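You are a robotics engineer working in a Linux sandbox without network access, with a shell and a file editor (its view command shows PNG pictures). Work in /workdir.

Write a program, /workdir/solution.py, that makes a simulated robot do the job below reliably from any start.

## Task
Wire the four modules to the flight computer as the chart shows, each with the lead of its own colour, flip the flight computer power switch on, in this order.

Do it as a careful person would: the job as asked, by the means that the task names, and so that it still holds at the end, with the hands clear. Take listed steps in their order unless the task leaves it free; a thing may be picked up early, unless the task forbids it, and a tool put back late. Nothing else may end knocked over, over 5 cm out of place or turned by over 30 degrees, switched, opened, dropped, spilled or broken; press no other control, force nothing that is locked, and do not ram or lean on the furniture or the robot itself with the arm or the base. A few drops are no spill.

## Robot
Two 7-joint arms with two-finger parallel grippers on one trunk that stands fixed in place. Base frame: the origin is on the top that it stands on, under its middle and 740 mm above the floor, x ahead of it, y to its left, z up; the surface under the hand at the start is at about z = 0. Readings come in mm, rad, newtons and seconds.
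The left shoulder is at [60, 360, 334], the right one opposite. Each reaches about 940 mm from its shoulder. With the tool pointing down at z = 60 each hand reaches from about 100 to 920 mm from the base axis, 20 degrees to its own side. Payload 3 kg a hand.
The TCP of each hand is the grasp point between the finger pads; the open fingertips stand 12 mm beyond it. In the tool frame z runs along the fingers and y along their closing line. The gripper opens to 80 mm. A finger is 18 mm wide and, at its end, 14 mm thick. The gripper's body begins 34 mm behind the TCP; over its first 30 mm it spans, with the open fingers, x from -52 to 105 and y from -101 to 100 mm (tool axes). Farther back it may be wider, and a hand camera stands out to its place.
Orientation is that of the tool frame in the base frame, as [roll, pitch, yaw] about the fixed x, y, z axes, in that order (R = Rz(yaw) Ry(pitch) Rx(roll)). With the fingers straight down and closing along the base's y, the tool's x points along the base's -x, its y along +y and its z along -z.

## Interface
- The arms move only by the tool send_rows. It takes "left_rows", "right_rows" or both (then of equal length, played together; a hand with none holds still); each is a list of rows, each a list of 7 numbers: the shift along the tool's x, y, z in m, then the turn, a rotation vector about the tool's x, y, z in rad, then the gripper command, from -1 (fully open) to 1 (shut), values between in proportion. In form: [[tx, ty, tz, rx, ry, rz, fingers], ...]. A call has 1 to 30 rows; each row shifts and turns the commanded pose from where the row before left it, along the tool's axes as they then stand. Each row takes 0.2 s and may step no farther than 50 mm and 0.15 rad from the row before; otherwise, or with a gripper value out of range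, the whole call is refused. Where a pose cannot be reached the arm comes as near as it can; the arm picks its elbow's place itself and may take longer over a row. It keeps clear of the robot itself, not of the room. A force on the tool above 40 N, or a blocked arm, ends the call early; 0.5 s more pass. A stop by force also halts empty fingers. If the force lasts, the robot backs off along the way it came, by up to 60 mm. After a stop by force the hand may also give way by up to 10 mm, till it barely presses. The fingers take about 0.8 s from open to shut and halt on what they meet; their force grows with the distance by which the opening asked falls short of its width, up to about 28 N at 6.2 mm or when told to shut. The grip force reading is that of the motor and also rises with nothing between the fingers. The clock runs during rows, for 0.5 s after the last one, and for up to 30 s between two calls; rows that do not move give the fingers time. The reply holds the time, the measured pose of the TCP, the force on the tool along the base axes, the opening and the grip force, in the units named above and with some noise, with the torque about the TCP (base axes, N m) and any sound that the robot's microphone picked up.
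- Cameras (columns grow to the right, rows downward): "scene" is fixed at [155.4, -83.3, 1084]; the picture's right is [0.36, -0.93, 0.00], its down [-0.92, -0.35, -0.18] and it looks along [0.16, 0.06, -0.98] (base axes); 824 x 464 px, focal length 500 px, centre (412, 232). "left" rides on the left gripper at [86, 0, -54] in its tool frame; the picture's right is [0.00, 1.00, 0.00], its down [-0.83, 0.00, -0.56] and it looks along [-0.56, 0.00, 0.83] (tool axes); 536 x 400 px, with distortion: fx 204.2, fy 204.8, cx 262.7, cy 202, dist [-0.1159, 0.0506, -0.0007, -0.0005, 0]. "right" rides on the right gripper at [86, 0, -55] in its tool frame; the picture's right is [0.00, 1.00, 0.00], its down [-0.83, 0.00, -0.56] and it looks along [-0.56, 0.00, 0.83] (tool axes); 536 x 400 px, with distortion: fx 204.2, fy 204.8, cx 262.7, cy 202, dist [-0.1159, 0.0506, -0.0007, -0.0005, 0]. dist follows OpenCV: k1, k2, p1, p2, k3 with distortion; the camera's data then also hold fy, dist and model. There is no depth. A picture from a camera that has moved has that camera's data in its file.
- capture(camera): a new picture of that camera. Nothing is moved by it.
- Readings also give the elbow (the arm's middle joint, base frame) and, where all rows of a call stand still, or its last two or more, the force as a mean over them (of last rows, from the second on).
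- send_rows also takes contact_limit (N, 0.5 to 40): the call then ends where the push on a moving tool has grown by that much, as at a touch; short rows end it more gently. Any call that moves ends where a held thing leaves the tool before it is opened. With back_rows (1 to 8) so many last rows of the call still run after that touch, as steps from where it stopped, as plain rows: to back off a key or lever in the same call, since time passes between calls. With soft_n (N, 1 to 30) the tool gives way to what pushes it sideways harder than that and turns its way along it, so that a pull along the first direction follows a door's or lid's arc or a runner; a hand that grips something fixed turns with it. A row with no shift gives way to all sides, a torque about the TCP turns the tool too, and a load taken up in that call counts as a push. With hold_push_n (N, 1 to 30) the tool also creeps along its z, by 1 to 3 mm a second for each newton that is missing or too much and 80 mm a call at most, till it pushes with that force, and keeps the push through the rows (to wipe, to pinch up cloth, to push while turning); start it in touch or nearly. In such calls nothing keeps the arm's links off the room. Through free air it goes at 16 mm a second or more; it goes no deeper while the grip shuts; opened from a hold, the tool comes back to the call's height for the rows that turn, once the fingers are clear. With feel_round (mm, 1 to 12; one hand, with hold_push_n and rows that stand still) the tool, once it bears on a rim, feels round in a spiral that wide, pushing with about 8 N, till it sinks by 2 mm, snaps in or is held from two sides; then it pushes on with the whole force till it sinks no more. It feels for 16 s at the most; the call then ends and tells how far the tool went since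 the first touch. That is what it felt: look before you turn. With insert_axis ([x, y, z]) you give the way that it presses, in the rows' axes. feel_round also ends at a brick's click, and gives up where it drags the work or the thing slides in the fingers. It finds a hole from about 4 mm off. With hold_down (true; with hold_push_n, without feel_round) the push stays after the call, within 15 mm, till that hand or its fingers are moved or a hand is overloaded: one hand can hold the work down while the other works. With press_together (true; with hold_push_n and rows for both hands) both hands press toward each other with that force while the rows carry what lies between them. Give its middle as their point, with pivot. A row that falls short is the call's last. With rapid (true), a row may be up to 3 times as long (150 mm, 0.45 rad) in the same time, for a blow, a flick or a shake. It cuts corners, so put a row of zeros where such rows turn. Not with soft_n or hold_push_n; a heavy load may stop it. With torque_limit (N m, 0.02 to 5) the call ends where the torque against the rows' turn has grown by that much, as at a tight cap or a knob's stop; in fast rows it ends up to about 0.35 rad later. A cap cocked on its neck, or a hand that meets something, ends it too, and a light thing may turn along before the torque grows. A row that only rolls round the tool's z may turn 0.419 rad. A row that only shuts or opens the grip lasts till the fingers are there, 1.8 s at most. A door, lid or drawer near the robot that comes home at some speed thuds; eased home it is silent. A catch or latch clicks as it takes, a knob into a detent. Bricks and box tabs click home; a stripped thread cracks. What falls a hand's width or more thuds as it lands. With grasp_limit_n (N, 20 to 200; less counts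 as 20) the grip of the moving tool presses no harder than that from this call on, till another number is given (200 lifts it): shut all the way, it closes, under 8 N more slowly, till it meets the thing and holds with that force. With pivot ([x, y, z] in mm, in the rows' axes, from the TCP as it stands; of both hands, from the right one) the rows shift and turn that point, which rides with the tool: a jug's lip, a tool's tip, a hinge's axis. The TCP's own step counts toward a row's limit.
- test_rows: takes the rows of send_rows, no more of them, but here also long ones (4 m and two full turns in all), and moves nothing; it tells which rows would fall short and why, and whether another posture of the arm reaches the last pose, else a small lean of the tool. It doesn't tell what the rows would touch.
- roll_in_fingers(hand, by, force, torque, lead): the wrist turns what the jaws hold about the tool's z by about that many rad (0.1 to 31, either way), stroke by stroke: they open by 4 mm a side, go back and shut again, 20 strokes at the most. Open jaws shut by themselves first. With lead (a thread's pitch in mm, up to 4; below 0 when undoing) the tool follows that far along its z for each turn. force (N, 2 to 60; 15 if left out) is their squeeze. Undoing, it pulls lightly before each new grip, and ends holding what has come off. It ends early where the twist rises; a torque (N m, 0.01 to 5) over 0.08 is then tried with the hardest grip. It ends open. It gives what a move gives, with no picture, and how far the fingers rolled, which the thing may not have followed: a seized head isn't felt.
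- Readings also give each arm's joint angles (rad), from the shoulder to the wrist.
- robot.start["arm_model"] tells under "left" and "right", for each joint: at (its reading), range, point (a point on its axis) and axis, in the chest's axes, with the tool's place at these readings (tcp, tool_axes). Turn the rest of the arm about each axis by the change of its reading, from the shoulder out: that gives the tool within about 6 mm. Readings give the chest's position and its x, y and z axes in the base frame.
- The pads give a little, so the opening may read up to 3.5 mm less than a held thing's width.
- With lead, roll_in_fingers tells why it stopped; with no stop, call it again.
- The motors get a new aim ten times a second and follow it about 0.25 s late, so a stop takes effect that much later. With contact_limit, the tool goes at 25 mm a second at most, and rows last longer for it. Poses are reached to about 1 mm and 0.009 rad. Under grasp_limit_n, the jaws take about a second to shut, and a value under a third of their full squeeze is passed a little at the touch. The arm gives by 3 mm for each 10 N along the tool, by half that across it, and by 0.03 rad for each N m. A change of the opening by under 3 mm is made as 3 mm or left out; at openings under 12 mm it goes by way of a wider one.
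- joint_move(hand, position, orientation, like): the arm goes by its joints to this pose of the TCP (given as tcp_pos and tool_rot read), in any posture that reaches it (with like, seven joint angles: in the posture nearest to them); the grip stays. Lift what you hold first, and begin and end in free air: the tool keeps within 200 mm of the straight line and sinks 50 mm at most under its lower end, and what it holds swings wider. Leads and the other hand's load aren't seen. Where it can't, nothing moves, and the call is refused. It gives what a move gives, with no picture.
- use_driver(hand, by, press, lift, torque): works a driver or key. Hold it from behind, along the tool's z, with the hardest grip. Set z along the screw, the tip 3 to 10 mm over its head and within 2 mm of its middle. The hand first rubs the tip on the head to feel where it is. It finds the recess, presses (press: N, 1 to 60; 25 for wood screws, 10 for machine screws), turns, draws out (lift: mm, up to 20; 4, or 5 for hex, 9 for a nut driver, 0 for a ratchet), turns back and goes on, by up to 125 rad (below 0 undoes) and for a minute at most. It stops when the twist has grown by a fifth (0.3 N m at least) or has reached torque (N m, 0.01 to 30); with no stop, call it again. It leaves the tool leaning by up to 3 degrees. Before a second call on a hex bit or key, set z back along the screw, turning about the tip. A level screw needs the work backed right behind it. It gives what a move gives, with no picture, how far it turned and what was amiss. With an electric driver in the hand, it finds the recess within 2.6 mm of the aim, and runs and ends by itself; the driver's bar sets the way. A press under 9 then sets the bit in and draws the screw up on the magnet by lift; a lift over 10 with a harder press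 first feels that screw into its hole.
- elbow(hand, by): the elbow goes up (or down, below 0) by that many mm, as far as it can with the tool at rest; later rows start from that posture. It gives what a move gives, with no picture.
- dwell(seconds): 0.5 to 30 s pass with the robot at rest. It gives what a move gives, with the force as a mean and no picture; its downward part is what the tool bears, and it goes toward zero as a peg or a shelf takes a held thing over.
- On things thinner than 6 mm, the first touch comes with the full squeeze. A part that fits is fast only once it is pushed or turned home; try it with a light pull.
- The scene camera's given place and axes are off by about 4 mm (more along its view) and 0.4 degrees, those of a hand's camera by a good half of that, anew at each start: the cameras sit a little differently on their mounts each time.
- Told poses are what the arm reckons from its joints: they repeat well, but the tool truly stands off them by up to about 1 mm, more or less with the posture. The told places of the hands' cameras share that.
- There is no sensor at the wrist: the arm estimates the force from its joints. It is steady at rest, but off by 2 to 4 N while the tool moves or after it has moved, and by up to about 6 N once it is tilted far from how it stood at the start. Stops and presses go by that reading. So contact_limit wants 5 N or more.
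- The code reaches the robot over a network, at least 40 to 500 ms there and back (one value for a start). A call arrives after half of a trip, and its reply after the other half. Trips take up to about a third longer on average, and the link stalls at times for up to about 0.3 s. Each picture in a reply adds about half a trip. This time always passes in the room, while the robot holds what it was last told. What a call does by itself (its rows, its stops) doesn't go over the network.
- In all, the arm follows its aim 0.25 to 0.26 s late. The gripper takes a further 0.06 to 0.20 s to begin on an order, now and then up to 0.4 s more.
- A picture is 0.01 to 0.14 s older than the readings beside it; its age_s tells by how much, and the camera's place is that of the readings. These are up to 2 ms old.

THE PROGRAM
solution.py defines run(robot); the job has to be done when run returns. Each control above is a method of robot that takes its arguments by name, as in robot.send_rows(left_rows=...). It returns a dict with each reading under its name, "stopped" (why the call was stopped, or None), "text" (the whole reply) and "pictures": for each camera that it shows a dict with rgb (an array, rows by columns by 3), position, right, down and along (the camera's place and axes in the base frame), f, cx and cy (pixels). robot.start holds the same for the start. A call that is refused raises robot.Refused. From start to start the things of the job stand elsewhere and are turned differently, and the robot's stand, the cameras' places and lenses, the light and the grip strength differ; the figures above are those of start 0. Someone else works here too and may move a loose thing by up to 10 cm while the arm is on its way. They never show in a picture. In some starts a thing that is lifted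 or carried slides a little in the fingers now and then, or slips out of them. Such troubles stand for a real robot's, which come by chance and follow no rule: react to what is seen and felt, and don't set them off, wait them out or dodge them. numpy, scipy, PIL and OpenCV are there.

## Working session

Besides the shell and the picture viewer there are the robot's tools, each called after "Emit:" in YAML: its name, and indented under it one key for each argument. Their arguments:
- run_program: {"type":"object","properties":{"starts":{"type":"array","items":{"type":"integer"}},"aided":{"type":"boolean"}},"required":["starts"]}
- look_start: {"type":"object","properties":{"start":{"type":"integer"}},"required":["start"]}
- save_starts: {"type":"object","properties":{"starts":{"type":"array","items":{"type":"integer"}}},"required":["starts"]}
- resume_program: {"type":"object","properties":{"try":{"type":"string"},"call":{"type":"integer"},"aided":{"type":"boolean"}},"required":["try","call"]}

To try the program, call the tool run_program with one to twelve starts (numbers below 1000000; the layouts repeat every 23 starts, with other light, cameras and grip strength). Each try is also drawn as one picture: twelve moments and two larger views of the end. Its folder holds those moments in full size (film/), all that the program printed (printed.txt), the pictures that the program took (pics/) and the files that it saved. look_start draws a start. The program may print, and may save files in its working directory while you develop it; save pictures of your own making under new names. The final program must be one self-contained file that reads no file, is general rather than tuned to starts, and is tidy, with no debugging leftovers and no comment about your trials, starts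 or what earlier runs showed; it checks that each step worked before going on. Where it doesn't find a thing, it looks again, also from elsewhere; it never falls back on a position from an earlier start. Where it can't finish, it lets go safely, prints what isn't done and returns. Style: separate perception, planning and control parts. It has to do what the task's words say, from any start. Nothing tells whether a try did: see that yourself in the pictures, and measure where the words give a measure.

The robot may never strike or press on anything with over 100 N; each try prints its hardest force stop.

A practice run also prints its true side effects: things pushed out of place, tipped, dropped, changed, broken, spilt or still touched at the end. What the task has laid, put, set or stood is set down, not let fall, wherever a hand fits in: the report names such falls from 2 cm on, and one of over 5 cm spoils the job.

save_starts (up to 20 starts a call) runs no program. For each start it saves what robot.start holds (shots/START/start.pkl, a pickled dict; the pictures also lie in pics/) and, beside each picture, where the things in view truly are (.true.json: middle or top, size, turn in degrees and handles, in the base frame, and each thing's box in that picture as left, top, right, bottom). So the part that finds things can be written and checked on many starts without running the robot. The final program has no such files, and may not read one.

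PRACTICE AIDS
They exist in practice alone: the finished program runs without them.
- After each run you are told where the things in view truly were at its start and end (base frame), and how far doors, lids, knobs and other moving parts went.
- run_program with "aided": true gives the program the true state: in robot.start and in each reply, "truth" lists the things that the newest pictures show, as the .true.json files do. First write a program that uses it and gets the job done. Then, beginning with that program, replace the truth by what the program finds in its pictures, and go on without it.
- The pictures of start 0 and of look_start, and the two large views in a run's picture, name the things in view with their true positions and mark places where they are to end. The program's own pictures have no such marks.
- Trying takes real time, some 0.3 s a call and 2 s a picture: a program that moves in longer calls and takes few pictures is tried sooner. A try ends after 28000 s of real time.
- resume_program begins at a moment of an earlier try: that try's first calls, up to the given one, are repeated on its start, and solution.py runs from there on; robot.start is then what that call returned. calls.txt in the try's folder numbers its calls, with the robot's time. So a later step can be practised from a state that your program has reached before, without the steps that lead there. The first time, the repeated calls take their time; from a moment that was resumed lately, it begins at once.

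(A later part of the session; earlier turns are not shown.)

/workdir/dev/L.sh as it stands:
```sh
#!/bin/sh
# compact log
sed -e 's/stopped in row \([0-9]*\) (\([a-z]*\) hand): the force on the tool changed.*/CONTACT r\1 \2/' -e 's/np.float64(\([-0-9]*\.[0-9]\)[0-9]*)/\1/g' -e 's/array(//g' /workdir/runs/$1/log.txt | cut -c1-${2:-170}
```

```bash
cd /workdir; ls; wc -l src/*.py; ls runs 2>/dev/null | tail -20; cat dev/S.sh
```

```text
build.sh
dev
pics
runs
shots
solution.py
src
src_v1
src_v2
src_v3
src_v4
src_v5
src_v6
src_v7
start0
v
  122 src/a_geometry.py
  209 src/b_perception.py
  302 src/c_perception.py
  585 src/d_planning.py
  511 src/e_control.py
   38 src/x_debug.py
 1767 total
025_start49
025_start51
025_start53
025_start57
025_start60
025_start76
025_start80
025_start83
026_start106
026_start122
026_start61
026_start62
026_start63
026_start65
026_start67
026_start69
026_start71
026_start72
026_start74
026_start99
#!/bin/sh
# one line per move
/workdir/dev/L.sh $1 400 | grep -vE " sits | calib| module (red|green|blue|yellow) | chart " | sed '/CRASH/,$d' | python3 -c "
import sys,re
out='';odd=''
for l in sys.stdin:
    l=l.strip(); w=l.split()
    if len(w)<2: continue
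    k=w[1]; rest=' '.join(w[2:])
    rest=re.sub(r'\s+',' ',rest).replace('[ ','[').replace('. ',' ').replace('.]',']').replace('.0,',',').replace('.0]',']').replace('the ','').replace(' module','-m')
    if k=='lead':
        f=('-' if 'None' in rest.split()[1] else '')+('!' if re.match(r'\w+ \(\d+, (np.)?False',rest) else '')+('s' if 'True)' in rest else '')
        if f: odd+=' '+rest[0]+f
    elif k=='MOVE':
        r=rest.split(); out+='\n'+w[0]+odd+' '+r[0][0]+r[1][0].upper()+' '+' '.join(r[2:]).replace(' 8.0 ',' ').replace('24.3 0.0','boot').replace('drag','D').replace('port ','').replace('] 0','] ') ; odd=''
    elif k=='pick':
        if float(rest.split('] ')[-1].split()[0])<0.7 or 'True' in rest: out+=' |pk '+rest.split('] ')[-1]
    elif k=='pinch':
        if abs(float(w[2])-13.2)>0.5: out+=' |pz '+rest
    elif k in('push','feel','rock'): out+=' |'+k[0]+('OK' if 'True' in rest else re.sub(r'^\w+ ','',rest))
    elif k=='held':
        if float(w[-2])<0.55 or abs(float(re.findall(r'-?[\d.]+',rest)[0]))>2.8: out+=' |held '+re.sub(r'(\.\d)\d',r'\1',rest)
    elif k=='.':
        if 'CONTACT' in rest and 'heard' not in rest: out+=' c'+w[0][1:]
        elif 'test_rows' in rest: out+=' t!'
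        elif ('heard: snap' in rest or 'since first' in rest) and 'pop' not in rest: pass
        else: out+=' <'+w[0]+' '+' '.join(rest.split()[2:])[:${2:-50}]+'>'
    elif k=='SETBACK': out+=odd+' |SB'+w[0]+' '+rest[:32]; odd=''
    elif k in('switch','pushed'): pass
    else: out+=' |'+w[0]+' '+k+' '+rest[:60]
print(out)
"
```

```bash
cd /workdir; cat src/a_geometry.py src/b_perception.py src/c_perception.py
```

```text
"""Wire the four modules to the flight computer as the chart shows, then switch it on.

Lengths are in mm and angles in rad.  Everything is found with the two hand cameras.
The file has four parts: geometry, perception, planning and control; run() is at its end.
"""
import itertools
from contextlib import suppress
from dataclasses import dataclass, replace
from functools import lru_cache

import cv2
import numpy as np
from scipy.ndimage import distance_transform_edt, find_objects, label, map_coordinates
from scipy.optimize import least_squares
from scipy.spatial import ConvexHull, KDTree
from scipy.spatial.distance import cdist
from scipy.spatial.transform import Rotation

# =============================================================================================
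# Geometry: frames, and the dimensions of the hand and of the parts
# =============================================================================================


class Frame:
    """A rigid pose.  Calling it maps points from its own axes to those of its parent."""

    def __init__(self, p=(0, 0, 0), R=np.eye(3)):
        self.p, self.R = np.array(p, float), np.array(R, float)

    def __call__(self, points):
        return np.asarray(points, float) @ self.R.T + self.p

    def __matmul__(self, other):
        return Frame(self(other.p), self.R @ other.R)

    @property
    def inv(self):
        return Frame(-self.R.T @ self.p, self.R.T)

    @property
    def yaw(self):
        return np.arctan2(-self.R[0, 1], self.R[1, 1])

    def nudged(self, twist):
        """This pose shifted by twist[:3] and turned by twist[3:], both in its own axes."""
        return self @ Frame(twist[:3], Rotation.from_rotvec(twist[3:]).as_matrix())

    def shifted(self, by):
        """This pose shifted along its parent's axes."""
        return Frame(self.p + by, self.R)

    def at_height(self, z):
        return Frame((*self.p[:2], z), self.R)


def level(p, yaw=0.0):
    """An upright frame at p whose x axis has the given heading."""
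    return Frame(p, Rotation.from_euler('z', yaw).as_matrix())


def hand(p, yaw=0.0, lean=0.0):
    """A tool pose with the fingers down, the camera behind and the fingertips leaning ahead."""
    return Frame(p, Rotation.from_euler('ZY', (yaw, -lean)).as_matrix() @ np.diag([-1.0, 1.0, -1.0]))


def box(x, y, z):
    """The corners of a box, from its ranges along the axes."""
    return np.array(list(itertools.product(x, y, z)), float)


def wrap(angle):
    return (angle + np.pi) % (2 * np.pi) - np.pi


# The left arm; the right one is its mirror image.
SHOULDER = np.array([60.0, 360.0, 334.0])
WRIST_BEHIND, WRIST_INWARD = 207.0, 88.0    # from the TCP along the tool, and from there toward the shoulder
EASY_REACH = (255.0, 640.0)                 # from the shoulder to the wrist
BASE_ROOM = 245.0                           # from the other arm's base to the TCP

# The hand, in the tool frame.
FULL_OPENING = 80.0
FINGERTIP = 12.0                    # how far the fingertips stand beyond the TCP
FINGER_HALF_WIDTH = 9.0
FINGER_THICKNESS = 14.0
PALM = box((-31, 31), (-101, 101), (-100, -34))
HAND_FITTINGS = [box((-52, -31), (-35, 35), (-100, -40)), box((31, 105), (-22, 22), (-100, -46))]


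def finger_parts(opening):
    """The corners of the convex pieces that make up both fingers."""
    w = opening / 2
    tip = box((-9, 9), (w, w + FINGER_THICKNESS), (-6, FINGERTIP))
    link = np.r_[box((-9, 9), (w + 4, w + 16), (-5,)), box((-12, 12), (w + 17, w + 37), (-25, -36))]
    return [part * (1, sign, 1) for part in (tip, link) for sign in (1, -1)]


# A plug, in a frame at the middle of its body with x toward its nose.
PLUG_HALF = np.array([14.0, 10.0, 7.0])
PLUG_CHAMFER = 1.5
PLUG_BODY = np.concatenate([box(*np.outer(PLUG_HALF - PLUG_CHAMFER * (1 - axis), (-1, 1))) for axis in np.eye(3)])
NOSE_TIP = 23.0
BOOT_END = -24.0
PLUG_BOOT = np.r_[box((-14,), (-4, 4), (-4, 4)), box((BOOT_END,), (-3, 3), (-3, 3))]
CABLE_RADIUS = 2.0
CABLE_LENGTH = 425.0                # from boot to boot

# The rig, in a frame on the table under the middle of the computer's front, with x into it.
PORTS = 'ABCDEF'
PORT_Y = np.linspace(80.0, -80.0, len(PORTS))
SOCKET_Z = 24.0
COMPUTER = box((0, 78), (-101, 101), (0, 51))
COMPUTER_TOP = [box((29, 78), (-23, 90), (50, 60)), box((33, 67), (-78, -62), (50, 84))]    # fins, switch
SWITCH_PIVOT_X = 50.0
FRONT_LABEL_Z, FRONT_LABEL_SIZE = 41.0, (13.0, 13.0)
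TOP_LABEL_X, TOP_LABEL_Z, TOP_LABEL_SIZE = 9.5, 50.3, (14.0, 14.0)
MODULE_LABEL_Z, MODULE_LABEL_SIZE = 39.0, (44.0, 9.0)
MODULE = box((0, 58), (-35, 35), (0, 48))
MODULE_TOP = {'red': box((5, 54), (-25, 25), (48, 81)),          # lidar
              'yellow': box((39, 53), (-27, -13), (48, 128)),    # antenna
              'green': box((27, 49), (-32, 32), (48, 63)),       # camera
              'blue': box((3, 55), (-27, 27), (48, 63))}         # receiver


# =============================================================================================
# Perception
# =============================================================================================

# Each colour's hue and its tolerance in degrees, and its least saturation; the table counts as grey.
COLOURS = {'red': (2, 20, 0.25), 'yellow': (42, 20, 0.27), 'green': (135, 38, 0.19), 'blue': (224, 25, 0.30)}
LEVEL_AXES = np.array([[0, -1.0, 0], [-1.0, 0, 0]])      # right and down on a level face
FRONT_AXES = np.array([[0, -1.0, 0], [0, 0, -1.0]])      # right and down on a front face


def sample(image, uv):
    """The image's values at pixel positions of any shape, 0 outside of it."""
    return map_coordinates(image.astype(np.result_type(image, np.float32), copy=False), [uv[..., 1], uv[..., 0]], order=1)


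class View:
    """One picture of a hand camera, with the geometry to look up points of the room in it."""

    def __init__(self, picture, tool, opening):
        self.rgb = np.asarray(picture['rgb'])[..., :3].astype(np.float32)
        self.told = Frame(picture['position'], np.transpose([picture[k] for k in ('right', 'down', 'along')]))
        self.focal = np.array([picture['f'], picture.get('fy', picture['f'])])
        self.centre = np.array([picture['cx'], picture['cy']])
        self.distortion = np.array(picture.get('dist', np.zeros(5)), float)
        self.tool, self.opening = tool, opening
        self.modules = {}           # the solid of each colour against which a plug's edge is lost
        self.adjust(np.zeros(6), np.full(3, 170.0))

    def adjust(self, mount, grey):
        """Take in the camera's error on its mount and the colour that the table has in it."""
        self.pose = self.told.nudged(mount)
        self.image = self.rgb / grey.astype(np.float32)
        self.white = self.image.min(2)
        self.tones = self.image @ np.exp(2j * np.pi * np.arange(3) / 3)     # each colour as a point of a plane
        self.hsv = cv2.cvtColor(cv2.GaussianBlur(self.image, (0, 0), 0.6), cv2.COLOR_RGB2HSV)
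        self.tints = {}
        palm = np.linspace(PALM[5], PALM[7], 15)
        self.blocked = self.cover([self.tool(part) for part in finger_parts(self.opening)])
        edge = self.project(self.tool(palm))
        self.blocked |= np.arange(len(self.rgb))[:, None] > np.interp(np.arange(self.rgb.shape[1]), *edge.T) - 4
        return self

    def project(self, points, pose=None):
        q = (pose or self.pose).inv(points)
        depth = np.maximum(q[..., 2], 1e-3)
        x, y = np.clip(q[..., 0] / depth, -2.5, 2.5), np.clip(q[..., 1] / depth, -2.5, 2.5)
        k1, k2, p1, p2, k3 = self.distortion
        r2 = x * x + y * y
        gain = 1 + r2 * (k1 + r2 * (k2 + r2 * k3))
        xy = np.stack([x * gain + 2 * p1 * x * y + p2 * (r2 + 2 * x * x),
                       y * gain + p1 * (r2 + 2 * y * y) + 2 * p2 * x * y], -1)
        return xy * self.focal + self.centre

    def cover(self, solids, margin=1):
        """The pixels that these convex solids cover."""
        mask = np.zeros(self.rgb.shape[:2], np.uint8)
        for corners in solids:
            points = np.concatenate([corners] + [(corners[:, None] * t + corners * (1 - t)).reshape(-1, 3)
                                                 for t in (0.25, 0.5)])
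            cv2.fillConvexPoly(mask, cv2.convexHull(np.round(self.project(points)).astype(np.int32)), 1)
        return cv2.dilate(mask, np.ones((2 * margin + 1,) * 2, np.uint8)) > 0

    def sees(self, points):
        """Which of the points lie in the picture and are not behind the hand."""
        return sample(~self.blocked, self.project(points)) > 0.99

    def margin(self, uv):
        """How far these pixel positions lie inside the picture."""
        return np.minimum(uv, np.array(self.rgb.shape[1::-1]) - uv).min(-1)

    def tint(self, colour):
        """How strongly each pixel has this colour; 1 is the threshold."""
        if colour not in self.tints:
            hue, tolerance, least = COLOURS[colour]
            off = np.abs((self.hsv[..., 0] - hue + 180) % 360 - 180)
            value = self.hsv[..., 2]
            fit = np.clip((tolerance - off) / 8 + 0.5, 0, 1)
            self.tints[colour] = fit * self.hsv[..., 1] * value / (value + 0.1) / least
        return self.tints[colour]

    def patch(self, image, middle, axes, size, scale):
        """The image on a rectangle in the room, at scale pixels a millimetre."""
        i, j = (np.arange(-round(s * scale / 2), round(s * scale / 2) + 1) / scale for s in size)
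        uv = self.project(middle + i[None, :, None] * axes[0] + j[:, None, None] * axes[1]).astype(np.float32)
        return cv2.remap(image.astype(np.float32, copy=False), uv[..., 0], uv[..., 1], cv2.INTER_LINEAR)


def table_grey(view):
    """The colour of the bare table in this picture."""
    below = np.r_[view.pose.p[:2], 0]
    pixels = view.patch(view.rgb, below, LEVEL_AXES, (500, 200), 0.25).reshape(-1, 3)
    return np.median(pixels[pixels.min(1) > 30], axis=0)


# --------------------------------------------------------------------------------- the rig

def label_template(size, scale, offsets=(0.0,), border=2.0, ink=0.55):
    """Light labels with some print, at these offsets in a row on a darker ground."""
    half = np.array([max(offsets) + size[0] / 2, size[1] / 2]) + border
    i, j = (np.arange(-round(h * scale), round(h * scale) + 1) / scale for h in half)
    across = size[0] / 2 - np.abs(i[:, None] - np.array(offsets)).min(1)
    inside = np.minimum(across[None, :], size[1] / 2 - np.abs(j)[:, None])
    template = np.clip(inside * scale + 0.5, 0, 1) - ink * np.clip((inside - 2.0) * scale + 0.5, 0, 1)
    return cv2.GaussianBlur(template.astype(np.float32), (0, 0), max(0.4 * scale, 0.8))


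def match(view, image, middle, axes, template, scale, reach):
    """Where on a plane the template fits best, within reach of middle; and how well."""
    size = (np.array(template.shape[::-1]) - 1) / scale + 2 * np.array(reach)
    patch, template = view.patch(image, middle, axes, size, scale), template - template.mean()
    mean, square = (cv2.matchTemplate(p, np.ones_like(template), cv2.TM_CCORR) / template.size
                    for p in (patch, patch * patch))
    contrast = np.sqrt(np.maximum(square - mean * mean, 0) + 0.03 ** 2)
    scores = cv2.matchTemplate(patch, template, cv2.TM_CCORR) / (template.size * template.std() * contrast)
    j, i = np.unravel_index(scores.argmax(), scores.shape)
    if not (0 < i < scores.shape[1] - 1 and 0 < j < scores.shape[0] - 1):
        return middle, 0.0
    peak = [n + 0.5 * (a - c) / min(a - 2 * b + c, -1e-9)
            for n, (a, b, c) in ((i, scores[j, i - 1:i + 2]), (j, scores[j - 1:j + 2, i]))]
    return middle + (np.array(peak) - (np.array(scores.shape[::-1]) - 1) / 2) / scale @ axes, scores[j, i]


def find_label_row(view, near, reach, yaws, lift=0.0):
    """The computer's frame from the row of port letters on its top, and the match's score.

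    lift is how much higher the row seems to be, through the camera's error."""
    template = label_template(TOP_LABEL_SIZE, 1.0, PORT_Y, border=8.0)[8:-8]
    found = []
    for yaw in yaws:
        axes = LEVEL_AXES @ level((0, 0, 0), yaw).R.T
        place, score = match(view, view.white, np.r_[near[:2], TOP_LABEL_Z + lift], axes, template, 1.0, reach)
        found.append((level((*place[:2], 0), yaw) @ Frame((-TOP_LABEL_X, 0, 0)), score))
    return max(found, key=lambda f: f[1])


def find_computer(views):
    """The computer's frame, roughly, or None."""
    found = [find_label_row(v, v.tool.p, (400, 250), np.radians(np.arange(-30, 31, 3)), lift)
             for v in views for lift in (-6, 0, 6)]
    frame, score = max(found, key=lambda f: f[1])
    return frame if score > 0.62 else None


def find_label(view, middle, axes, size, reach, colour=None):
    """The true middle of the label that is expected here, on black or on a colour; or None."""
    corners = middle + box((-0.5, 0.5), (-0.5, 0.5), (0,))[:, :2] * size @ axes
    ray = middle - view.pose.p
    if not view.sees(corners).all() or abs(np.cross(*axes) @ ray) < 0.35 * np.linalg.norm(ray):
        return None
    image, ink = (-np.minimum(view.tint(colour) / 3, 1), 0.0) if colour else (view.white, 0.55)
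    place, score = match(view, image, middle, axes, label_template(size, 4.0, ink=ink), 4.0, reach)
    return place if score > 0.6 else None


def calibrate(views, frame, grey):
    """A camera's error on its mount and the computer's frame, from the port labels; or None."""
    labels = [((0, y, FRONT_LABEL_Z), FRONT_AXES, FRONT_LABEL_SIZE) for y in PORT_Y]
    labels += [((TOP_LABEL_X, y, TOP_LABEL_Z), LEVEL_AXES, TOP_LABEL_SIZE) for y in PORT_Y]
    spread = np.r_[3.0, 3.0, 5.0, [0.006] * 3, 50.0, 50.0, 0.6, 0.1]

    def placed(x):
        return level(frame.p * (1, 1, 0) + x[6:9], frame.yaw + x[9])

    def misses(x):
        pixels = [v.project(placed(x)(point), v.told.nudged(x[:6])) - uv for v, point, uv in seen]
        return np.r_[np.ravel(pixels), 0.2 * x / spread]

    def find_row(view, x):
        return find_label_row(view.adjust(x[:6], grey), placed(x)((TOP_LABEL_X, 0, 0)), (22, 22), [placed(x).yaw])

    x = max(np.outer(np.arange(-15, 16, 2.5), np.eye(10)[2]), key=lambda x: sum(find_row(view, x)[1] for view in views))
    for first in (True, False, False):
        seen = []
        for view in views:
            view.adjust(x[:6], grey)
            guess = find_row(view, x)[0] if first else placed(x)
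            for point, axes, size in labels[len(PORT_Y) * first:]:
                place = find_label(view, guess(point), axes @ guess.R.T, size, (4, 4))
                if place is not None:
                    seen.append((view, point, view.project(place)))
        if len({id(view) for view, _, _ in seen}) < 3:
            return None
        fit = least_squares(misses, x, loss='soft_l1', f_scale=0.3, x_scale=spread)
        x = fit.x
    note('calib', len(seen), np.median(np.abs(fit.fun[:-10])))
    return (x[:6], placed(x)) if np.median(np.abs(fit.fun[:-10])) < 0.4 else None
< truncated lines 311-352 >
...(len(PORTS) - 1) / 2
        note('chart', {c: round(float(p), 2) for c, p in places.items()})
        ports = {colour: round(p) for colour, p in places.items() if abs(p - round(p)) < 0.35}
        if len(set(ports.values()) & set(range(len(PORTS)))) == len(COLOURS):
            return ports
    return None


# ------------------------------------------------------------------------------------ plugs

def outline(view, colour, pose, body):
    """The points of a plug's outline that show, and its normals in the picture."""
    corners = view.project(pose(body))
    hull = cv2.convexHull(corners.astype(np.float32), returnPoints=False).ravel()
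    points, normals = [], []
    for a, b in zip(hull, np.roll(hull, -1)):
        side = corners[b] - corners[a]
        count = round(np.linalg.norm(body[b] - body[a]) / 2)
        if np.linalg.norm(side) > 2 and count > 1:
            normal = np.array([side[1], -side[0]]) / np.linalg.norm(side)
            points += [body[a] + (body[b] - body[a]) * (k + 0.5) / count for k in range(count)]
            normals += [normal * np.sign(normal @ (corners[a] - corners.mean(0)))] * count
    points, normals = np.reshape(points, (-1, 3)), np.reshape(normals, (-1, 2))
    hidden = view.blocked | view.cover([pose(PLUG_BOOT)] + view.modules.get(colour, []))
    shown = sample(~hidden, view.project(pose(points))) > 0.99
    return points[shown], normals[shown]


def find_edges(view, colour, uv, normals, reach):
    """Where the colour ends, within reach of each pixel position, measured along its normal; or NaN."""
    steps = np.arange(-reach, reach + 0.01, 0.25)
    places = uv[:, None] + steps[None, :, None] * normals[:, None]

    def beside(*offsets):
        return np.mean([sample(view.tint(colour), places + offset * normals[:, None]) for offset in offsets], axis=0)

    inner, outer = beside(-1.5, -2.5), beside(2.0, 3.0)
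    falls = beside(-0.4, -1.0, -1.6) - beside(0.4, 1.0, 1.6) - 0.4 * (steps / reach) ** 2
    falls = np.where((inner > 1.1) & (outer < 0.55 * inner), falls, 0)
    return np.where(falls.max(1) > 0.2, (uv * normals).sum(1) + steps[falls.argmax(1)], np.nan)


def fit_plug(views, colour, guess, spread, body=PLUG_BODY):
    """A plug's pose from its outline, and the share of the outline that agrees with it.

    spread tells how far each of the six parts of the pose may be expected to lie from the guess."""
    spread, twist = np.array(spread, float), np.zeros(6)

    def gaps(twist):
        pose = guess.nudged(twist)
        return np.concatenate([(view.project(pose(points)) * normals).sum(1) - edges
                               for view, points, normals, edges in marks])

    for reach in (7, 4, 2, 2):
        marks, pose = [], guess.nudged(twist)
        for view in views:
            points, normals = outline(view, colour, pose, body)
            marks.append((view, points, normals, find_edges(view, colour, view.project(pose(points)), normals, reach)))
        if np.isfinite(gaps(twist)).sum() < 5:
            return guess, 0.0
        robust = lambda t: np.arctan(np.nan_to_num(gaps(t)) * 2 / reach) * reach / 2
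        twist = least_squares(lambda t: np.r_[robust(t), t / spread], twist, x_scale=spread, max_nfev=12).x
    return guess.nudged(twist), np.mean(np.abs(np.nan_to_num(gaps(twist), nan=9)) < 1.0)


def plug_heading(view, colour, middle):
    """The heading of a plug, from its shape and from the black boot and the cable behind it."""
    yaws = np.radians(np.arange(0, 360, 6))
    poses = [level(middle, yaw) for yaw in yaws]
    look = lambda image, points: sample(image, view.project(np.array([pose(points) for pose in poses]))).mean(1)
    own = np.minimum(view.tint(colour), 1.5) / 1.5
    black = np.clip(1 - view.hsv[..., 2] / np.median(look(view.hsv[..., 2], [(0, 25, 0)])), 0, 1) * (1 - own)
    body = look(own, box((-11, 11), (-7, 7), (6,))) - look(own, box((-8, 0, 8), (-15, 15), (0,)))
    boot = look(black, box((-21, -18), (0,), (1,))) - 0.7 * look(black, box((-24,), (-11, 11), (1,)))
    score = body + 1.5 * boot + look(own, box((-28, -32), (0,), (-1,)))
    return yaws[score.argmax()]


@dataclass
class Plug:
    pose: Frame
    quality: float
    on_side: bool = False

    @property
    def level(self):
        """Its pose, taken as flat on the table."""
        return level((*self.pose.p[:2], PLUG_HALF[2]), self.pose.yaw)


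LYING = (20, 20, 0.7, 0.03, 0.04, 0.5)


def measure_plug(views, colour, guess):
    """The plug that lies on the table about here, flat or on its side."""
    flat = Plug(*fit_plug(views, colour, level((*guess.p[:2], PLUG_HALF[2]), guess.yaw), LYING))
    if flat.quality > 0.85:
        return flat
    upright = level((*guess.p[:2], PLUG_HALF[1]), guess.yaw)
    side = Plug(*fit_plug(views, colour, upright, LYING, PLUG_BODY[:, [0, 2, 1]]), on_side=True)
    return side if side.quality > flat.quality + 0.1 else flat


def find_seated(views, colour, seat):
    """The pose, relative to this seat, of a plug of this colour that sits there; or None."""
    views = [view for view in views if view.sees(seat(box((-30, -5), (-12, 12), (0,)))).all()]
    if not views:
        return None
    view = min(views, key=lambda view: np.linalg.norm(view.pose.p - seat.p))
    pose, quality = fit_plug([view], colour, seat, (3, 1, 0.5, 0.03, 0.03, 0.08))
    note('sits', colour, seat.p.round(), seat.inv(pose.p), np.degrees((seat.inv @ pose).yaw), quality)
    return seat.inv @ pose if quality > 0.25 and np.linalg.norm(pose.p - seat.p) < 4.2 else None


# ------------------------------------------------------------------------------------ leads

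CABLE_STEP = 5.0


def direction(heading):
    return np.stack([np.cos(heading), np.sin(heading)], -1)


def follow(worth, starts, goal=None, width=250):
    """The smooth curve, a cable long at most, that gathers the most worth from one of the starts (x, y, heading)."""
    turns = np.linspace(-0.4, 0.4, 9)
    paths, headings, totals = starts[:, None, :2], starts[:, 2], np.zeros(len(starts))
    best, most = paths[0], 0.0
    for _ in range(round(CABLE_LENGTH / CABLE_STEP) + 3):
        parent = np.repeat(np.arange(len(paths)), len(turns))
        heading = (headings[:, None] + turns).ravel()
        points = paths[parent, -1] + CABLE_STEP * direction(heading)
        gains = worth(points)
        fresh = np.linalg.norm(paths[:, :-4] - paths[:, -1:], axis=-1).min(1, initial=np.inf) > 3.5
        total = totals[parent] + np.where(fresh[parent], gains, np.minimum(gains, -0.1)) - 3 * (heading - headings[parent]) ** 2
        order = np.argsort(-total)
        cell = np.round(points / 2) @ (1e6, 1e3) + np.round(wrap(heading) / 0.2)
        kept = order[np.sort(np.unique(cell[order], return_index=True)[1])[:width]]
        paths, headings, totals = np.concatenate([paths[parent[kept]], points[kept, None]], 1), heading[kept], total[kept]
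        merit = totals if goal is None else totals + np.maximum(8 - np.linalg.norm(paths[:, -1] - goal, axis=1) / 4, 0)
        if merit.max() > most:
            best, most = paths[merit.argmax()], merit.max()
    return best


@dataclass
class Lead:
    """What shows of a lead, from one end to the other."""
    cable: np.ndarray
    plugs: list             # the loose plug at either end, or None
    tones: np.ndarray       # the colours that show round each point of the cable
    whole: bool

    def reversed(self):
        return Lead(self.cable[::-1], self.plugs[::-1], self.tones[::-1], self.whole)

    @property
    def head(self):
        """Where the plug at its start is, or must be if it is hidden."""
        if self.plugs[0]:
            return self.plugs[0].pose.p[:2]
        outward = self.cable[0] - self.cable[3]
        return self.cable[0] + 30 * outward / np.linalg.norm(outward)

    @property
    def line(self):
        """The cable, with four more points through the plug at either end."""
        first, last = (np.linspace(2 * lead.head - lead.cable[0], lead.cable[0], 5)[:-1] for lead in (self, self.reversed()))
        return np.r_[first, self.cable, last[::-1]]

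    @property
    def knots(self):
        """A few evenly spaced points from the middle of one plug to that of the other."""
        line = self.line[2:-2]
        way = np.r_[0, np.cumsum(np.linalg.norm(np.diff(line, axis=0), axis=1))]
        return np.transpose([np.interp(np.linspace(0, way[-1], 21), way, values) for values in line.T])

    def lies_under(self, other):
        """At which points of its cable this lead passes under the other: there the other's colour shows."""
        shares = ((self.tones - self.tones.mean()) / (other.tones.mean() - self.tones.mean())).real
        return (cdist(self.cable, other.line).min(1) < 6) & (shares.max(1) > 0.6)

    def underpasses(self, other):
        """How often this lead passes under the other from that one's left, less how often from its right."""
        gaps, total = cdist(self.cable, other.line), 0
        nearest = gaps.argmin(1)
        lefts = np.gradient(other.line, axis=0)[nearest, ::-1] * (-1, 1)
        sides = np.pad(np.sign(((self.cable - other.line[nearest]) * lefts).sum(1)), 1, 'edge')
        layers = self.lies_under(other).astype(int) - np.pad(other.lies_under(self), 4)[nearest]
        for touch, in find_objects(label(gaps.min(1) < 8)[0]):
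            before, after = sides[touch.start], sides[touch.stop + 1]
            passes = [layer for layer, _ in itertools.groupby(filter(None, layers[touch]))]
            if len(passes) % 2 != (before != after):
                passes = passes[:-1]
            total += sum(before * (-1) ** k for k, layer in enumerate(passes) if layer > 0)
        return total


class TableMap:
    """The table from above, each place taken from the view that shows it best."""
    CELL = 1.5

    def __init__(self, views, solids, x_range, y_range):
        self.views = views
        self.corner = np.array([x_range[0], y_range[0]], float)
        x, y = np.meshgrid(np.arange(*x_range, self.CELL), np.arange(*y_range, self.CELL), indexing='ij')
        ground = np.stack([x, y, np.full_like(x, 4.0)], -1)
        self.tints = {colour: np.zeros(x.shape, np.float32) for colour in COLOURS}
        self.tones, self.source, least = np.zeros(x.shape, complex), np.full(x.shape, -1), np.full(x.shape, np.inf)
        for index, view in enumerate(views):
            uv, ray = view.project(ground), ground - view.pose.p
            cost = (ray ** 2).sum(-1) / np.abs(ray[..., 2]) * np.interp(view.margin(uv), (20, 50), (3, 1))
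            better = (sample(~(view.blocked | view.cover(solids, 2)), uv) > 0.99) & (cost < least)
            self.tones[better], self.source[better], least[better] = sample(view.tones, uv[better]), index, cost[better]
            for colour in COLOURS:
                self.tints[colour][better] = sample(view.tint(colour), uv[better])
        self.masks = {colour: tint > 1 for colour, tint in self.tints.items()}
        disc = cv2.getStructuringElement(cv2.MORPH_ELLIPSE, (7, 7))
        self.thick = {colour: cv2.morphologyEx(mask.astype(np.uint8), cv2.MORPH_OPEN, disc)
                      for colour, mask in self.masks.items()}

    def cells(self, points):
        """Pixel positions in the map's arrays."""
        return ((np.asarray(points)[..., :2] - self.corner) / self.CELL)[..., ::-1]

    def places(self, mask):
        return np.argwhere(mask) * self.CELL + self.corner

    def distance_to(self, mask):
        """A function that tells how far points are from the nearest cell of the mask."""
        distances = distance_transform_edt(~mask) * self.CELL if mask.any() else np.full(mask.shape, 1e3)
        return lambda points: sample(distances, self.cells(points))

    def plugs(self, colour):
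        """The plugs of this colour that lie in the open."""
        count, blobs, stats, middles = cv2.connectedComponentsWithStats(self.thick[colour])
        found = []
        for k in range(1, count):
            if 250 < stats[k, cv2.CC_STAT_AREA] * self.CELL ** 2 < 1500:
                middle = np.r_[middles[k][::-1] * self.CELL + self.corner, PLUG_HALF[2]]
                view = self.views[np.bincount(self.source[blobs == k]).argmax()]
                middle += (view.pose.p - middle) * (1, 1, 0) * 3 / view.pose.p[2]
                found.append(measure_plug([view], colour, level(middle, plug_heading(view, colour, middle))))
        return sorted((plug for plug in found if plug.quality > 0.5), key=lambda plug: -plug.quality)

    def lead(self, colour, seats):
        """The lead of this colour, beginning at those of its plugs that are home, given by their poses; or None."""
        plugs = self.plugs(colour)[:2 - len(seats)]
        ends = seats + [plug.pose for plug in plugs]
        tint = cv2.GaussianBlur(self.tints[colour], (0, 0), 0.8) * (1 - cv2.dilate(self.thick[colour], np.ones((3, 3))))
        hidden = (self.source < 0) | np.any([mask for c, mask in self.masks.items() if c != colour], axis=0)
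        image = np.maximum(np.tanh(tint) - 0.4, np.where(hidden, -0.1, -0.4))
        worth = lambda points: sample(image + 0.4, self.cells(points)) - 0.4
        if ends:
            reach = 16 if seats else 4
            places = ends[0](box((BOOT_END,), np.linspace(-reach, reach, 17), (0,)))
            starts = [(*place[:2], ends[0].yaw + np.pi + turn) for place in places for turn in (-0.4, 0, 0.4)]
        else:
            starts = self.loose_end(worth, cv2.GaussianBlur(tint, (0, 0), 8) * (tint > 1))
        cable = follow(worth, np.array(starts), ends[1]((BOOT_END, 0, 0))[:2] if len(ends) == 2 else None)
        if len(cable) < 16:
            return None
        if len(ends) == 2 and np.linalg.norm(cable[-1] - ends[1].p[:2]) > 50:
            plugs = plugs[:max(1 - len(seats), 0)]
        cable[1:-1] = (cable[:-2] + cable[1:-1] + cable[2:]) / 3
        fine = cable[:, None] + np.linspace(-0.4, 0.4, 5)[:, None] * np.gradient(cable, axis=0)[:, None]
        whole = CABLE_STEP * (sample(self.source >= 0, self.cells(cable)) > 0.5).sum() > 0.93 * CABLE_LENGTH
        return Lead(cable, ([None] * len(seats) + plugs + [None, None])[:2], sample(self.tones, self.cells(fine)), whole)

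    def loose_end(self, worth, strength):
        """Where and which way to begin on a cable with no plug in sight: at the end that its plainest part leads to."""
        place = self.places(strength == strength.max())[0]
        path = follow(worth, np.array([(*place, heading) for heading in np.arange(0, 2 * np.pi, 0.2)]))
        return [(*path[-1], np.arctan2(*(path[max(len(path) - 3, 0)] - path[-1])[::-1]))]


def find_switch(views, frame):
    """The middle of the switch's red cap on top of the computer, in the rig's frame; or None."""
    grid = np.stack(np.meshgrid(np.arange(15, 85.0), np.arange(-100, 100.0), np.arange(58, 92.0)), -1).reshape(-1, 3)
    for view in views:
        grid = grid[sample(view.tint('red'), view.project(frame(grid))) > 1.5]
    return grid.mean(0) if 300 < len(grid) < 9000 else None
```

```bash
cd /workdir; sed -n 1,300p src/d_planning.py
```

```text
# =============================================================================================
# Planning
# =============================================================================================

CARRY_Z = 58.0          # the hand's height with a plug: over the leads, yet a short way to fall
CARRY_LEAN = -0.2       # so the camera sees the held plug against the table
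STAND_OFF = 100.0       # how far before the rig a plug is carried
CLEARANCE = 4.0         # the least gap between the hand and the rig
CAUGHT_DEPTH = -15.0    # a plug that lies deeper reaches in between the modules
WORTH_CLEARING = 70.0   # the least gain for which a lead is laid aside
WEARINESS = 25.0        # what that grows by with each move of the lead
MOST_CLEARING = 10      # after so many moves, a lead is left as it lies until its turn


@dataclass
class Socket:
    name: str
    colour: str
    y: float
    on_module: bool
    filled: bool = False

    @property
    def seat(self):
        """The pose, in the rig's frame, of a plug that is home."""
        return Frame((-PLUG_HALF[0], self.y, SOCKET_Z))


def filled_box(corners, step):
    """Points on the faces of the box round these corners."""
    low, high = corners.min(0), corners.max(0)
    points = box(*[np.linspace(a, b, int((b - a) / step) + 2) for a, b in zip(low, high)])
    return points[(np.isclose(points, low) | np.isclose(points, high)).any(1)]


@lru_cache
def hand_points(opening):
    fingers = finger_parts(opening)
    return np.concatenate([filled_box(part, 10) for part in [PALM] + HAND_FITTINGS]
                          + [filled_box(tip, 5) for tip in fingers[:2]] + fingers)


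@dataclass
class Rig:
    frame: Frame
    sockets: list

    def pair(self, colour):
        return sorted((socket for socket in self.sockets if socket.colour == colour), key=lambda socket: socket.y)

    def seats(self, colour):
        """The poses of the plugs of this colour that are home."""
        return [self.frame @ socket.seat for socket in self.pair(colour) if socket.filled]

    def tails(self, colour):
        """Where the cable leaves each of them."""
        return [seat((BOOT_END, 0, 0))[:2] for seat in self.seats(colour)]

    def urgency(self, colour):
        """Taut leads go first: they end close to the rig, out of the way.  Then one that is begun."""
        return round(np.ptp([socket.y for socket in self.pair(colour)]) / 25), len(self.seats(colour))

    def unwired(self):
        """The colours still to be wired, in their order."""
        return sorted((colour for colour in COLOURS if len(self.seats(colour)) < 2), key=self.urgency, reverse=True)

    def depth(self, point):
        """How far a point lies beyond the rig's front line."""
        return self.frame.inv((*point[:2], 0))[0]

    def boxes(self):
        """The solids of the rig and of the plugs that are home, in the rig's frame."""
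        parts = [COMPUTER] + COMPUTER_TOP
        for socket in self.sockets:
            if socket.on_module:
                parts += [part + (0, socket.y, 0) for part in (MODULE, MODULE_TOP[socket.colour])]
            if socket.filled:
                parts.append(socket.seat(box(*np.outer(PLUG_HALF, (-1, 1)))))
        return parts

    def solids(self):
        return [self.frame(part) for part in self.boxes()]

    def modules(self):
        return {s.colour: [self.frame(MODULE + (0, s.y, 0))] for s in self.sockets if s.on_module}

    def clears(self, tools, opening, gap=CLEARANCE):
        """Does the hand keep clear of the rig at all of these poses?"""
        points = self.frame.inv(np.concatenate([tool(hand_points(opening)) for tool in tools]))
        points = points[points[:, 0] > -2 * PLUG_HALF[0] - gap]
        outside = [np.maximum(part.min(0) - points, points - part.max(0)) for part in self.boxes()]
        return bool((np.linalg.norm(np.maximum(outside, 0), axis=-1) > gap).all())


def strain(sign, tools):
    """The cost of leaving the easy reach of the left (1) or right (-1) arm on the way through these poses."""
    wrists = np.array([tool((0, 0, -WRIST_BEHIND)) for tool in tools]) - SHOULDER * (1, sign, 1)
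    wrists = np.concatenate([wrists[:1], *np.linspace(wrists[:-1], wrists[1:], 8)])
    reach = np.hypot(np.hypot(wrists[:, 0], wrists[:, 1]) - WRIST_INWARD, wrists[:, 2])
    to_base = min(np.linalg.norm(tool.p[:2] - SHOULDER[:2] * (1, -sign)) for tool in tools)
    excess = max(EASY_REACH[0] - reach.min(), reach.max() - EASY_REACH[1], BASE_ROOM - to_base, 0)
    return 1.5 * excess + 10 * max(excess - 33, 0) + 0.05 * max(-sign * tools[-1].p[1], 0)


def approach(tool):
    """The way down to a low tool pose.  It begins far enough out for the arm to pass its own shoulder."""
    x, y = tool.p[:2]
    return [hand((max(x, 400), y, 160), tool.yaw), hand((x, y, 75), tool.yaw, CARRY_LEAN / 2)]


def lift_path(rig, tool):
    """The way of the hand up from a plug that it has taken, and back from the rig."""
    lifted = tool.at_height(CARRY_Z)
    back = lifted.shifted(rig.frame.R[:, 0] * min(-STAND_OFF - rig.depth(tool.p), 0))
    return [lifted, hand(back.p, tool.yaw, CARRY_LEAN)]


def carry_path(rig, tool, y):
    """The way on to the place before the rig at y.  A long one tows the other plug, so it goes behind the wired leads."""
    start = rig.frame.inv(tool.p)[1]
    places = [(-STAND_OFF, y)]
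    if abs(y - start) > 330 and any(s.filled and (s.y - y) * (s.y - start) < 0 for s in rig.sockets):
        places.insert(0, (-2 * STAND_OFF, 0.4 * start + 0.6 * y))
    return lift_path(rig, tool) + [rig.frame @ hand((*place, CARRY_Z), lean=CARRY_LEAN) for place in places]


@dataclass
class Grip:
    """A way to hold a plug."""
    back: float         # the pads' middle lies so far behind the plug's
    floor: float        # the fingertips stay so far above the plug's underside
    opening: float      # for coming and going
    widths: tuple       # what the opening reads when the hold is right
    play: tuple         # how far the held plug may be from where it is meant, as a twist
    lean: float = 0.0

    @property
    def tool(self):
        """The tool's pose in the plug's frame."""
        above_tips = FINGERTIP * np.cos(self.lean) + FINGER_HALF_WIDTH * abs(np.sin(self.lean))
        x = -self.back - (above_tips - 4) * np.tan(self.lean)
        return hand((x, 0, self.floor + above_tips - PLUG_HALF[2]), lean=self.lean)


BY_BODY = Grip(8.0, 5.2, 31.0, (17.5, 20.3), (2.0, 0.3, 0.8, 0.005, 0.012, 0.01))
BY_BOOT = Grip(24.3, 2.8, 17.0, (3.8, 7.6), (2.0, 0.6, 0.6, 0.02, 0.02, 0.04))
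TILTED_WIDTHS = (17.5, 21.8)        # a plug that is only to be set down may be held a little tilted


def body_grips(*leans):
    return [replace(BY_BODY, lean=lean) for lean in leans]


def grips_for(rig, socket):
    """The grips with which a plug goes into this socket; by its boot where a neighbour leaves no room."""
    pushed = rig.frame @ socket.seat.shifted((2, 0, 0))
    return [grip for grip in body_grips(0, 0.14, 0.28) if rig.clears([pushed @ grip.tool], grip.opening)] or [BY_BOOT]


def push_path(rig, socket, grip):
    return [rig.frame @ socket.seat.shifted((x, 0, 0)) @ grip.tool for x in (-25, 0)]


class Room:
    """The free room on the table round one lead."""

    def __init__(self, table, rig, colour):
        self.rig, self.colour = rig, colour
        others = [c for c in COLOURS if c != colour]
        self.to_cables = table.distance_to(np.any([table.tints[c] > 0.85 for c in others], axis=0))
        self.to_plugs = table.distance_to(np.any([table.thick[c] for c in others], axis=0))

    @staticmethod
    def footprint(tool, opening):
        """Points of the table that the fingers stand on or sweep as they close."""
        reach = opening / 2 + FINGER_THICKNESS
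        return tool(box(np.linspace(-9, 9, 5), np.linspace(-reach, reach, 15), (FINGERTIP,)))

    def suits(self, pose, grip):
        """Can a plug that lies here be taken with this grip?"""
        tool = pose @ grip.tool
        fingers = self.footprint(tool, grip.opening)
        return (self.to_plugs(fingers).min() > 2
                and self.to_cables(pose(box((-12, -6, 0, 6, 12), (-6, 0, 6), (0,)))).min() > 2
                and (grip.floor > 2 * CABLE_RADIUS or self.to_cables(fingers).min() > 1.5)
                and self.rig.clears([tool, approach(tool)[-1]], grip.opening))

    def crowding(self, pose):
        """The cost of a plug's lying here: 0 with room all round."""
        tool = pose @ BY_BODY.tool
        points = np.r_[self.footprint(tool, BY_BODY.opening), pose(box((-30, 22), (-8, 8), (0,)))]
        palm = self.rig.frame.inv(tool(PALM))[:, 0].max()
        return (3 * max(12 - self.to_cables(points).min(), 0) + 4 * max(18 - self.to_plugs(points).min(), 0)
                + 4 * max(palm + 22, 0))

    def within_tether(self, point, used=0.0):
        """Does the cable, less a used length, reach this point from the plug that is home?"""
        return all(np.linalg.norm(point[:2] - tail) < CABLE_LENGTH - used for tail in self.rig.tails(self.colour))

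    def side(self, socket):
        """The direction from the lead's other socket to this one."""
        return self.rig.frame.R[:2, 1] * (1 if socket is self.rig.pair(self.colour)[1] else -1)

    def overtaking(self, lead, socket, point):
        """How far the start of the lead, brought to this point, has passed its other end: that twists it."""
        return np.maximum(50 - (point[..., :2] - lead.cable[-1]) @ self.side(socket), 0)

    def unfitness(self, spot, grip):
        """The cost of setting a plug down here.  Its cable turns it, so it has to suit at the headings nearby too."""
        return self.crowding(spot) + 40 * sum(not self.suits(spot @ level((0, 0, 0), yaw), grip) for yaw in (-0.5, 0, 0.5))

    def spot(self, socket, used):
        """A free place near this socket to set a plug down, from where an arm can put it in."""
        frame, grip = self.rig.frame, grips_for(self.rig, socket)[0]
        there = {sign: strain(sign, push_path(self.rig, socket, grip)) for sign in (1, -1)}
        spots = [frame @ Frame((x, socket.y + y, PLUG_HALF[2]))
                 for x in np.arange(-236, -65, 14) for y in np.arange(-252, 253, 14)]

        def cost(spot):
            tools = [spot @ grip.tool, approach(spot @ grip.tool)[-1]]
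            return (0.25 * np.linalg.norm(spot.p - frame((-90, socket.y, 0))) + min(strain(sign, tools) + there[sign] for sign in there)
                    + 1e3 * (not self.within_tether(spot.p, 50))
                    + 80 * sum(np.linalg.norm(spot.p - old.p) < 30 for old in used))

        best = sorted(spots, key=lambda spot: cost(spot) + self.crowding(spot))[:60]
        return min(best, key=lambda spot: cost(spot) + self.unfitness(spot, grip))


def predict(knots, held, shifts, turns, anchored=False):
    """How a lead comes to lie when the link after the held knot is moved by each shift and turn, and let go.

    The lead is taken as a chain with springy joints that slides with dry friction; points are complex numbers."""
    start = knots @ (1, 1j) * np.ones((len(shifts), 1))
    count = start.shape[1]
    follows, bends = np.tril(np.ones((count, count - 1)), -1), np.diff(np.eye(count + 1)[2:], axis=0)
    springs, friction = 3000 * bends.T @ bends, np.r_[12, np.ones(count - 2), 12]
    state, points, links = np.zeros((len(start), count + 1)), start, np.diff(start)
    for share in (*np.linspace(0.1, 1, 10), None):
        aims, fixed = points.copy(), [-2, -1] * anchored
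        if share:
            aims[:, held] = start[:, held] + share * shifts @ (1, 1j)
            aims[:, held + 1] = aims[:, held] + np.diff(start)[:, held] * np.exp(1j * share * turns)
            fixed += [held, held + 1]
        for _ in range(3):
            weights = friction / (np.abs(points - aims) + 3)
            weights[:, fixed] = 100
            slopes = np.concatenate([np.broadcast_to((1, 1j), (*start.shape, 2)), 1j * links[:, None] * follows], -1)
            weighted = slopes.conj().swapaxes(1, 2) * weights[:, None]
            forces = (weighted @ (points - aims)[..., None]).real + springs @ state[..., None]
            state -= np.linalg.solve((weighted @ slopes).real + springs, forces)[..., 0]
            links = np.diff(start) * np.exp(1j * state[:, 2:])
            points = start[:, :1] + state[:, :1] + 1j * state[:, 1:2] + links @ follows.T
    return np.stack([points.real, points.imag], -1)


def heading(lines):
    """Which way the first plug of each line points."""
    nose = lines[..., 0, :] - lines[..., 1, :]
    return np.arctan2(nose[..., 1], nose[..., 0])


def remoteness(points):
    """How far points of the table lie outside of the rings in which the arms work with ease."""
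    spans = np.linalg.norm(points[..., None, :] - SHOULDER[:2] * ((1, 1), (1, -1)), axis=-1)
    return np.maximum(np.abs(spans - 510) - 190, BASE_ROOM + 20 - spans[..., ::-1]).clip(0).min(-1)


def crossings(lines, other):
    """Where the links of each line cross those of the other one: 1 from its left, -1 from its right."""
    def straddles(a, b):
        normals = np.diff(a, axis=-2)[..., ::-1] * (1, -1)
        sides = normals @ np.swapaxes(b, -1, -2) > (normals * a[..., :-1, :]).sum(-1, keepdims=True)
        return np.diff(sides.astype(np.int8))

    return np.abs(straddles(lines, other)) * np.swapaxes(straddles(other, lines), -1, -2)


def outside(hull, points):
    """About how far points lie outside of a convex hull; below 0 within it."""
    return (points @ hull.equations[:, :2].T + hull.equations[:, 2]).max(-1)


class Layout:
    """How the loose leads, given in the order of their wiring, are in each other's way.

    A lead that is pulled from under another takes that along or pulls its plugs out.  So the leads are
    first laid apart, the uppermost first, and none is left where an earlier one will come to lie."""
    MARGIN, PLUG_MARGIN = 35.0, 40.0    # what cables and plugs keep from the way of an earlier lead
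    BOW_MARGIN = 60.0                   # what plugs keep from where it ends, lest they are towed under it
    CROSSING, HOOK = 300.0, 500.0       # the costs of leads that cross, and that are hooked into each other

    def __init__(self, rig, leads, wired):
        self.rig, self.leads, self.wired = rig, leads, wired
        self.bows = {colour: ConvexHull(self.bow(colour)) for colour in leads}
        self.sweeps = {colour: ConvexHull(self.sweep(colour)) for colour in leads}

    def bow(self, colour):
        """Points round the part of the table that a lead encloses once it is wired."""
```

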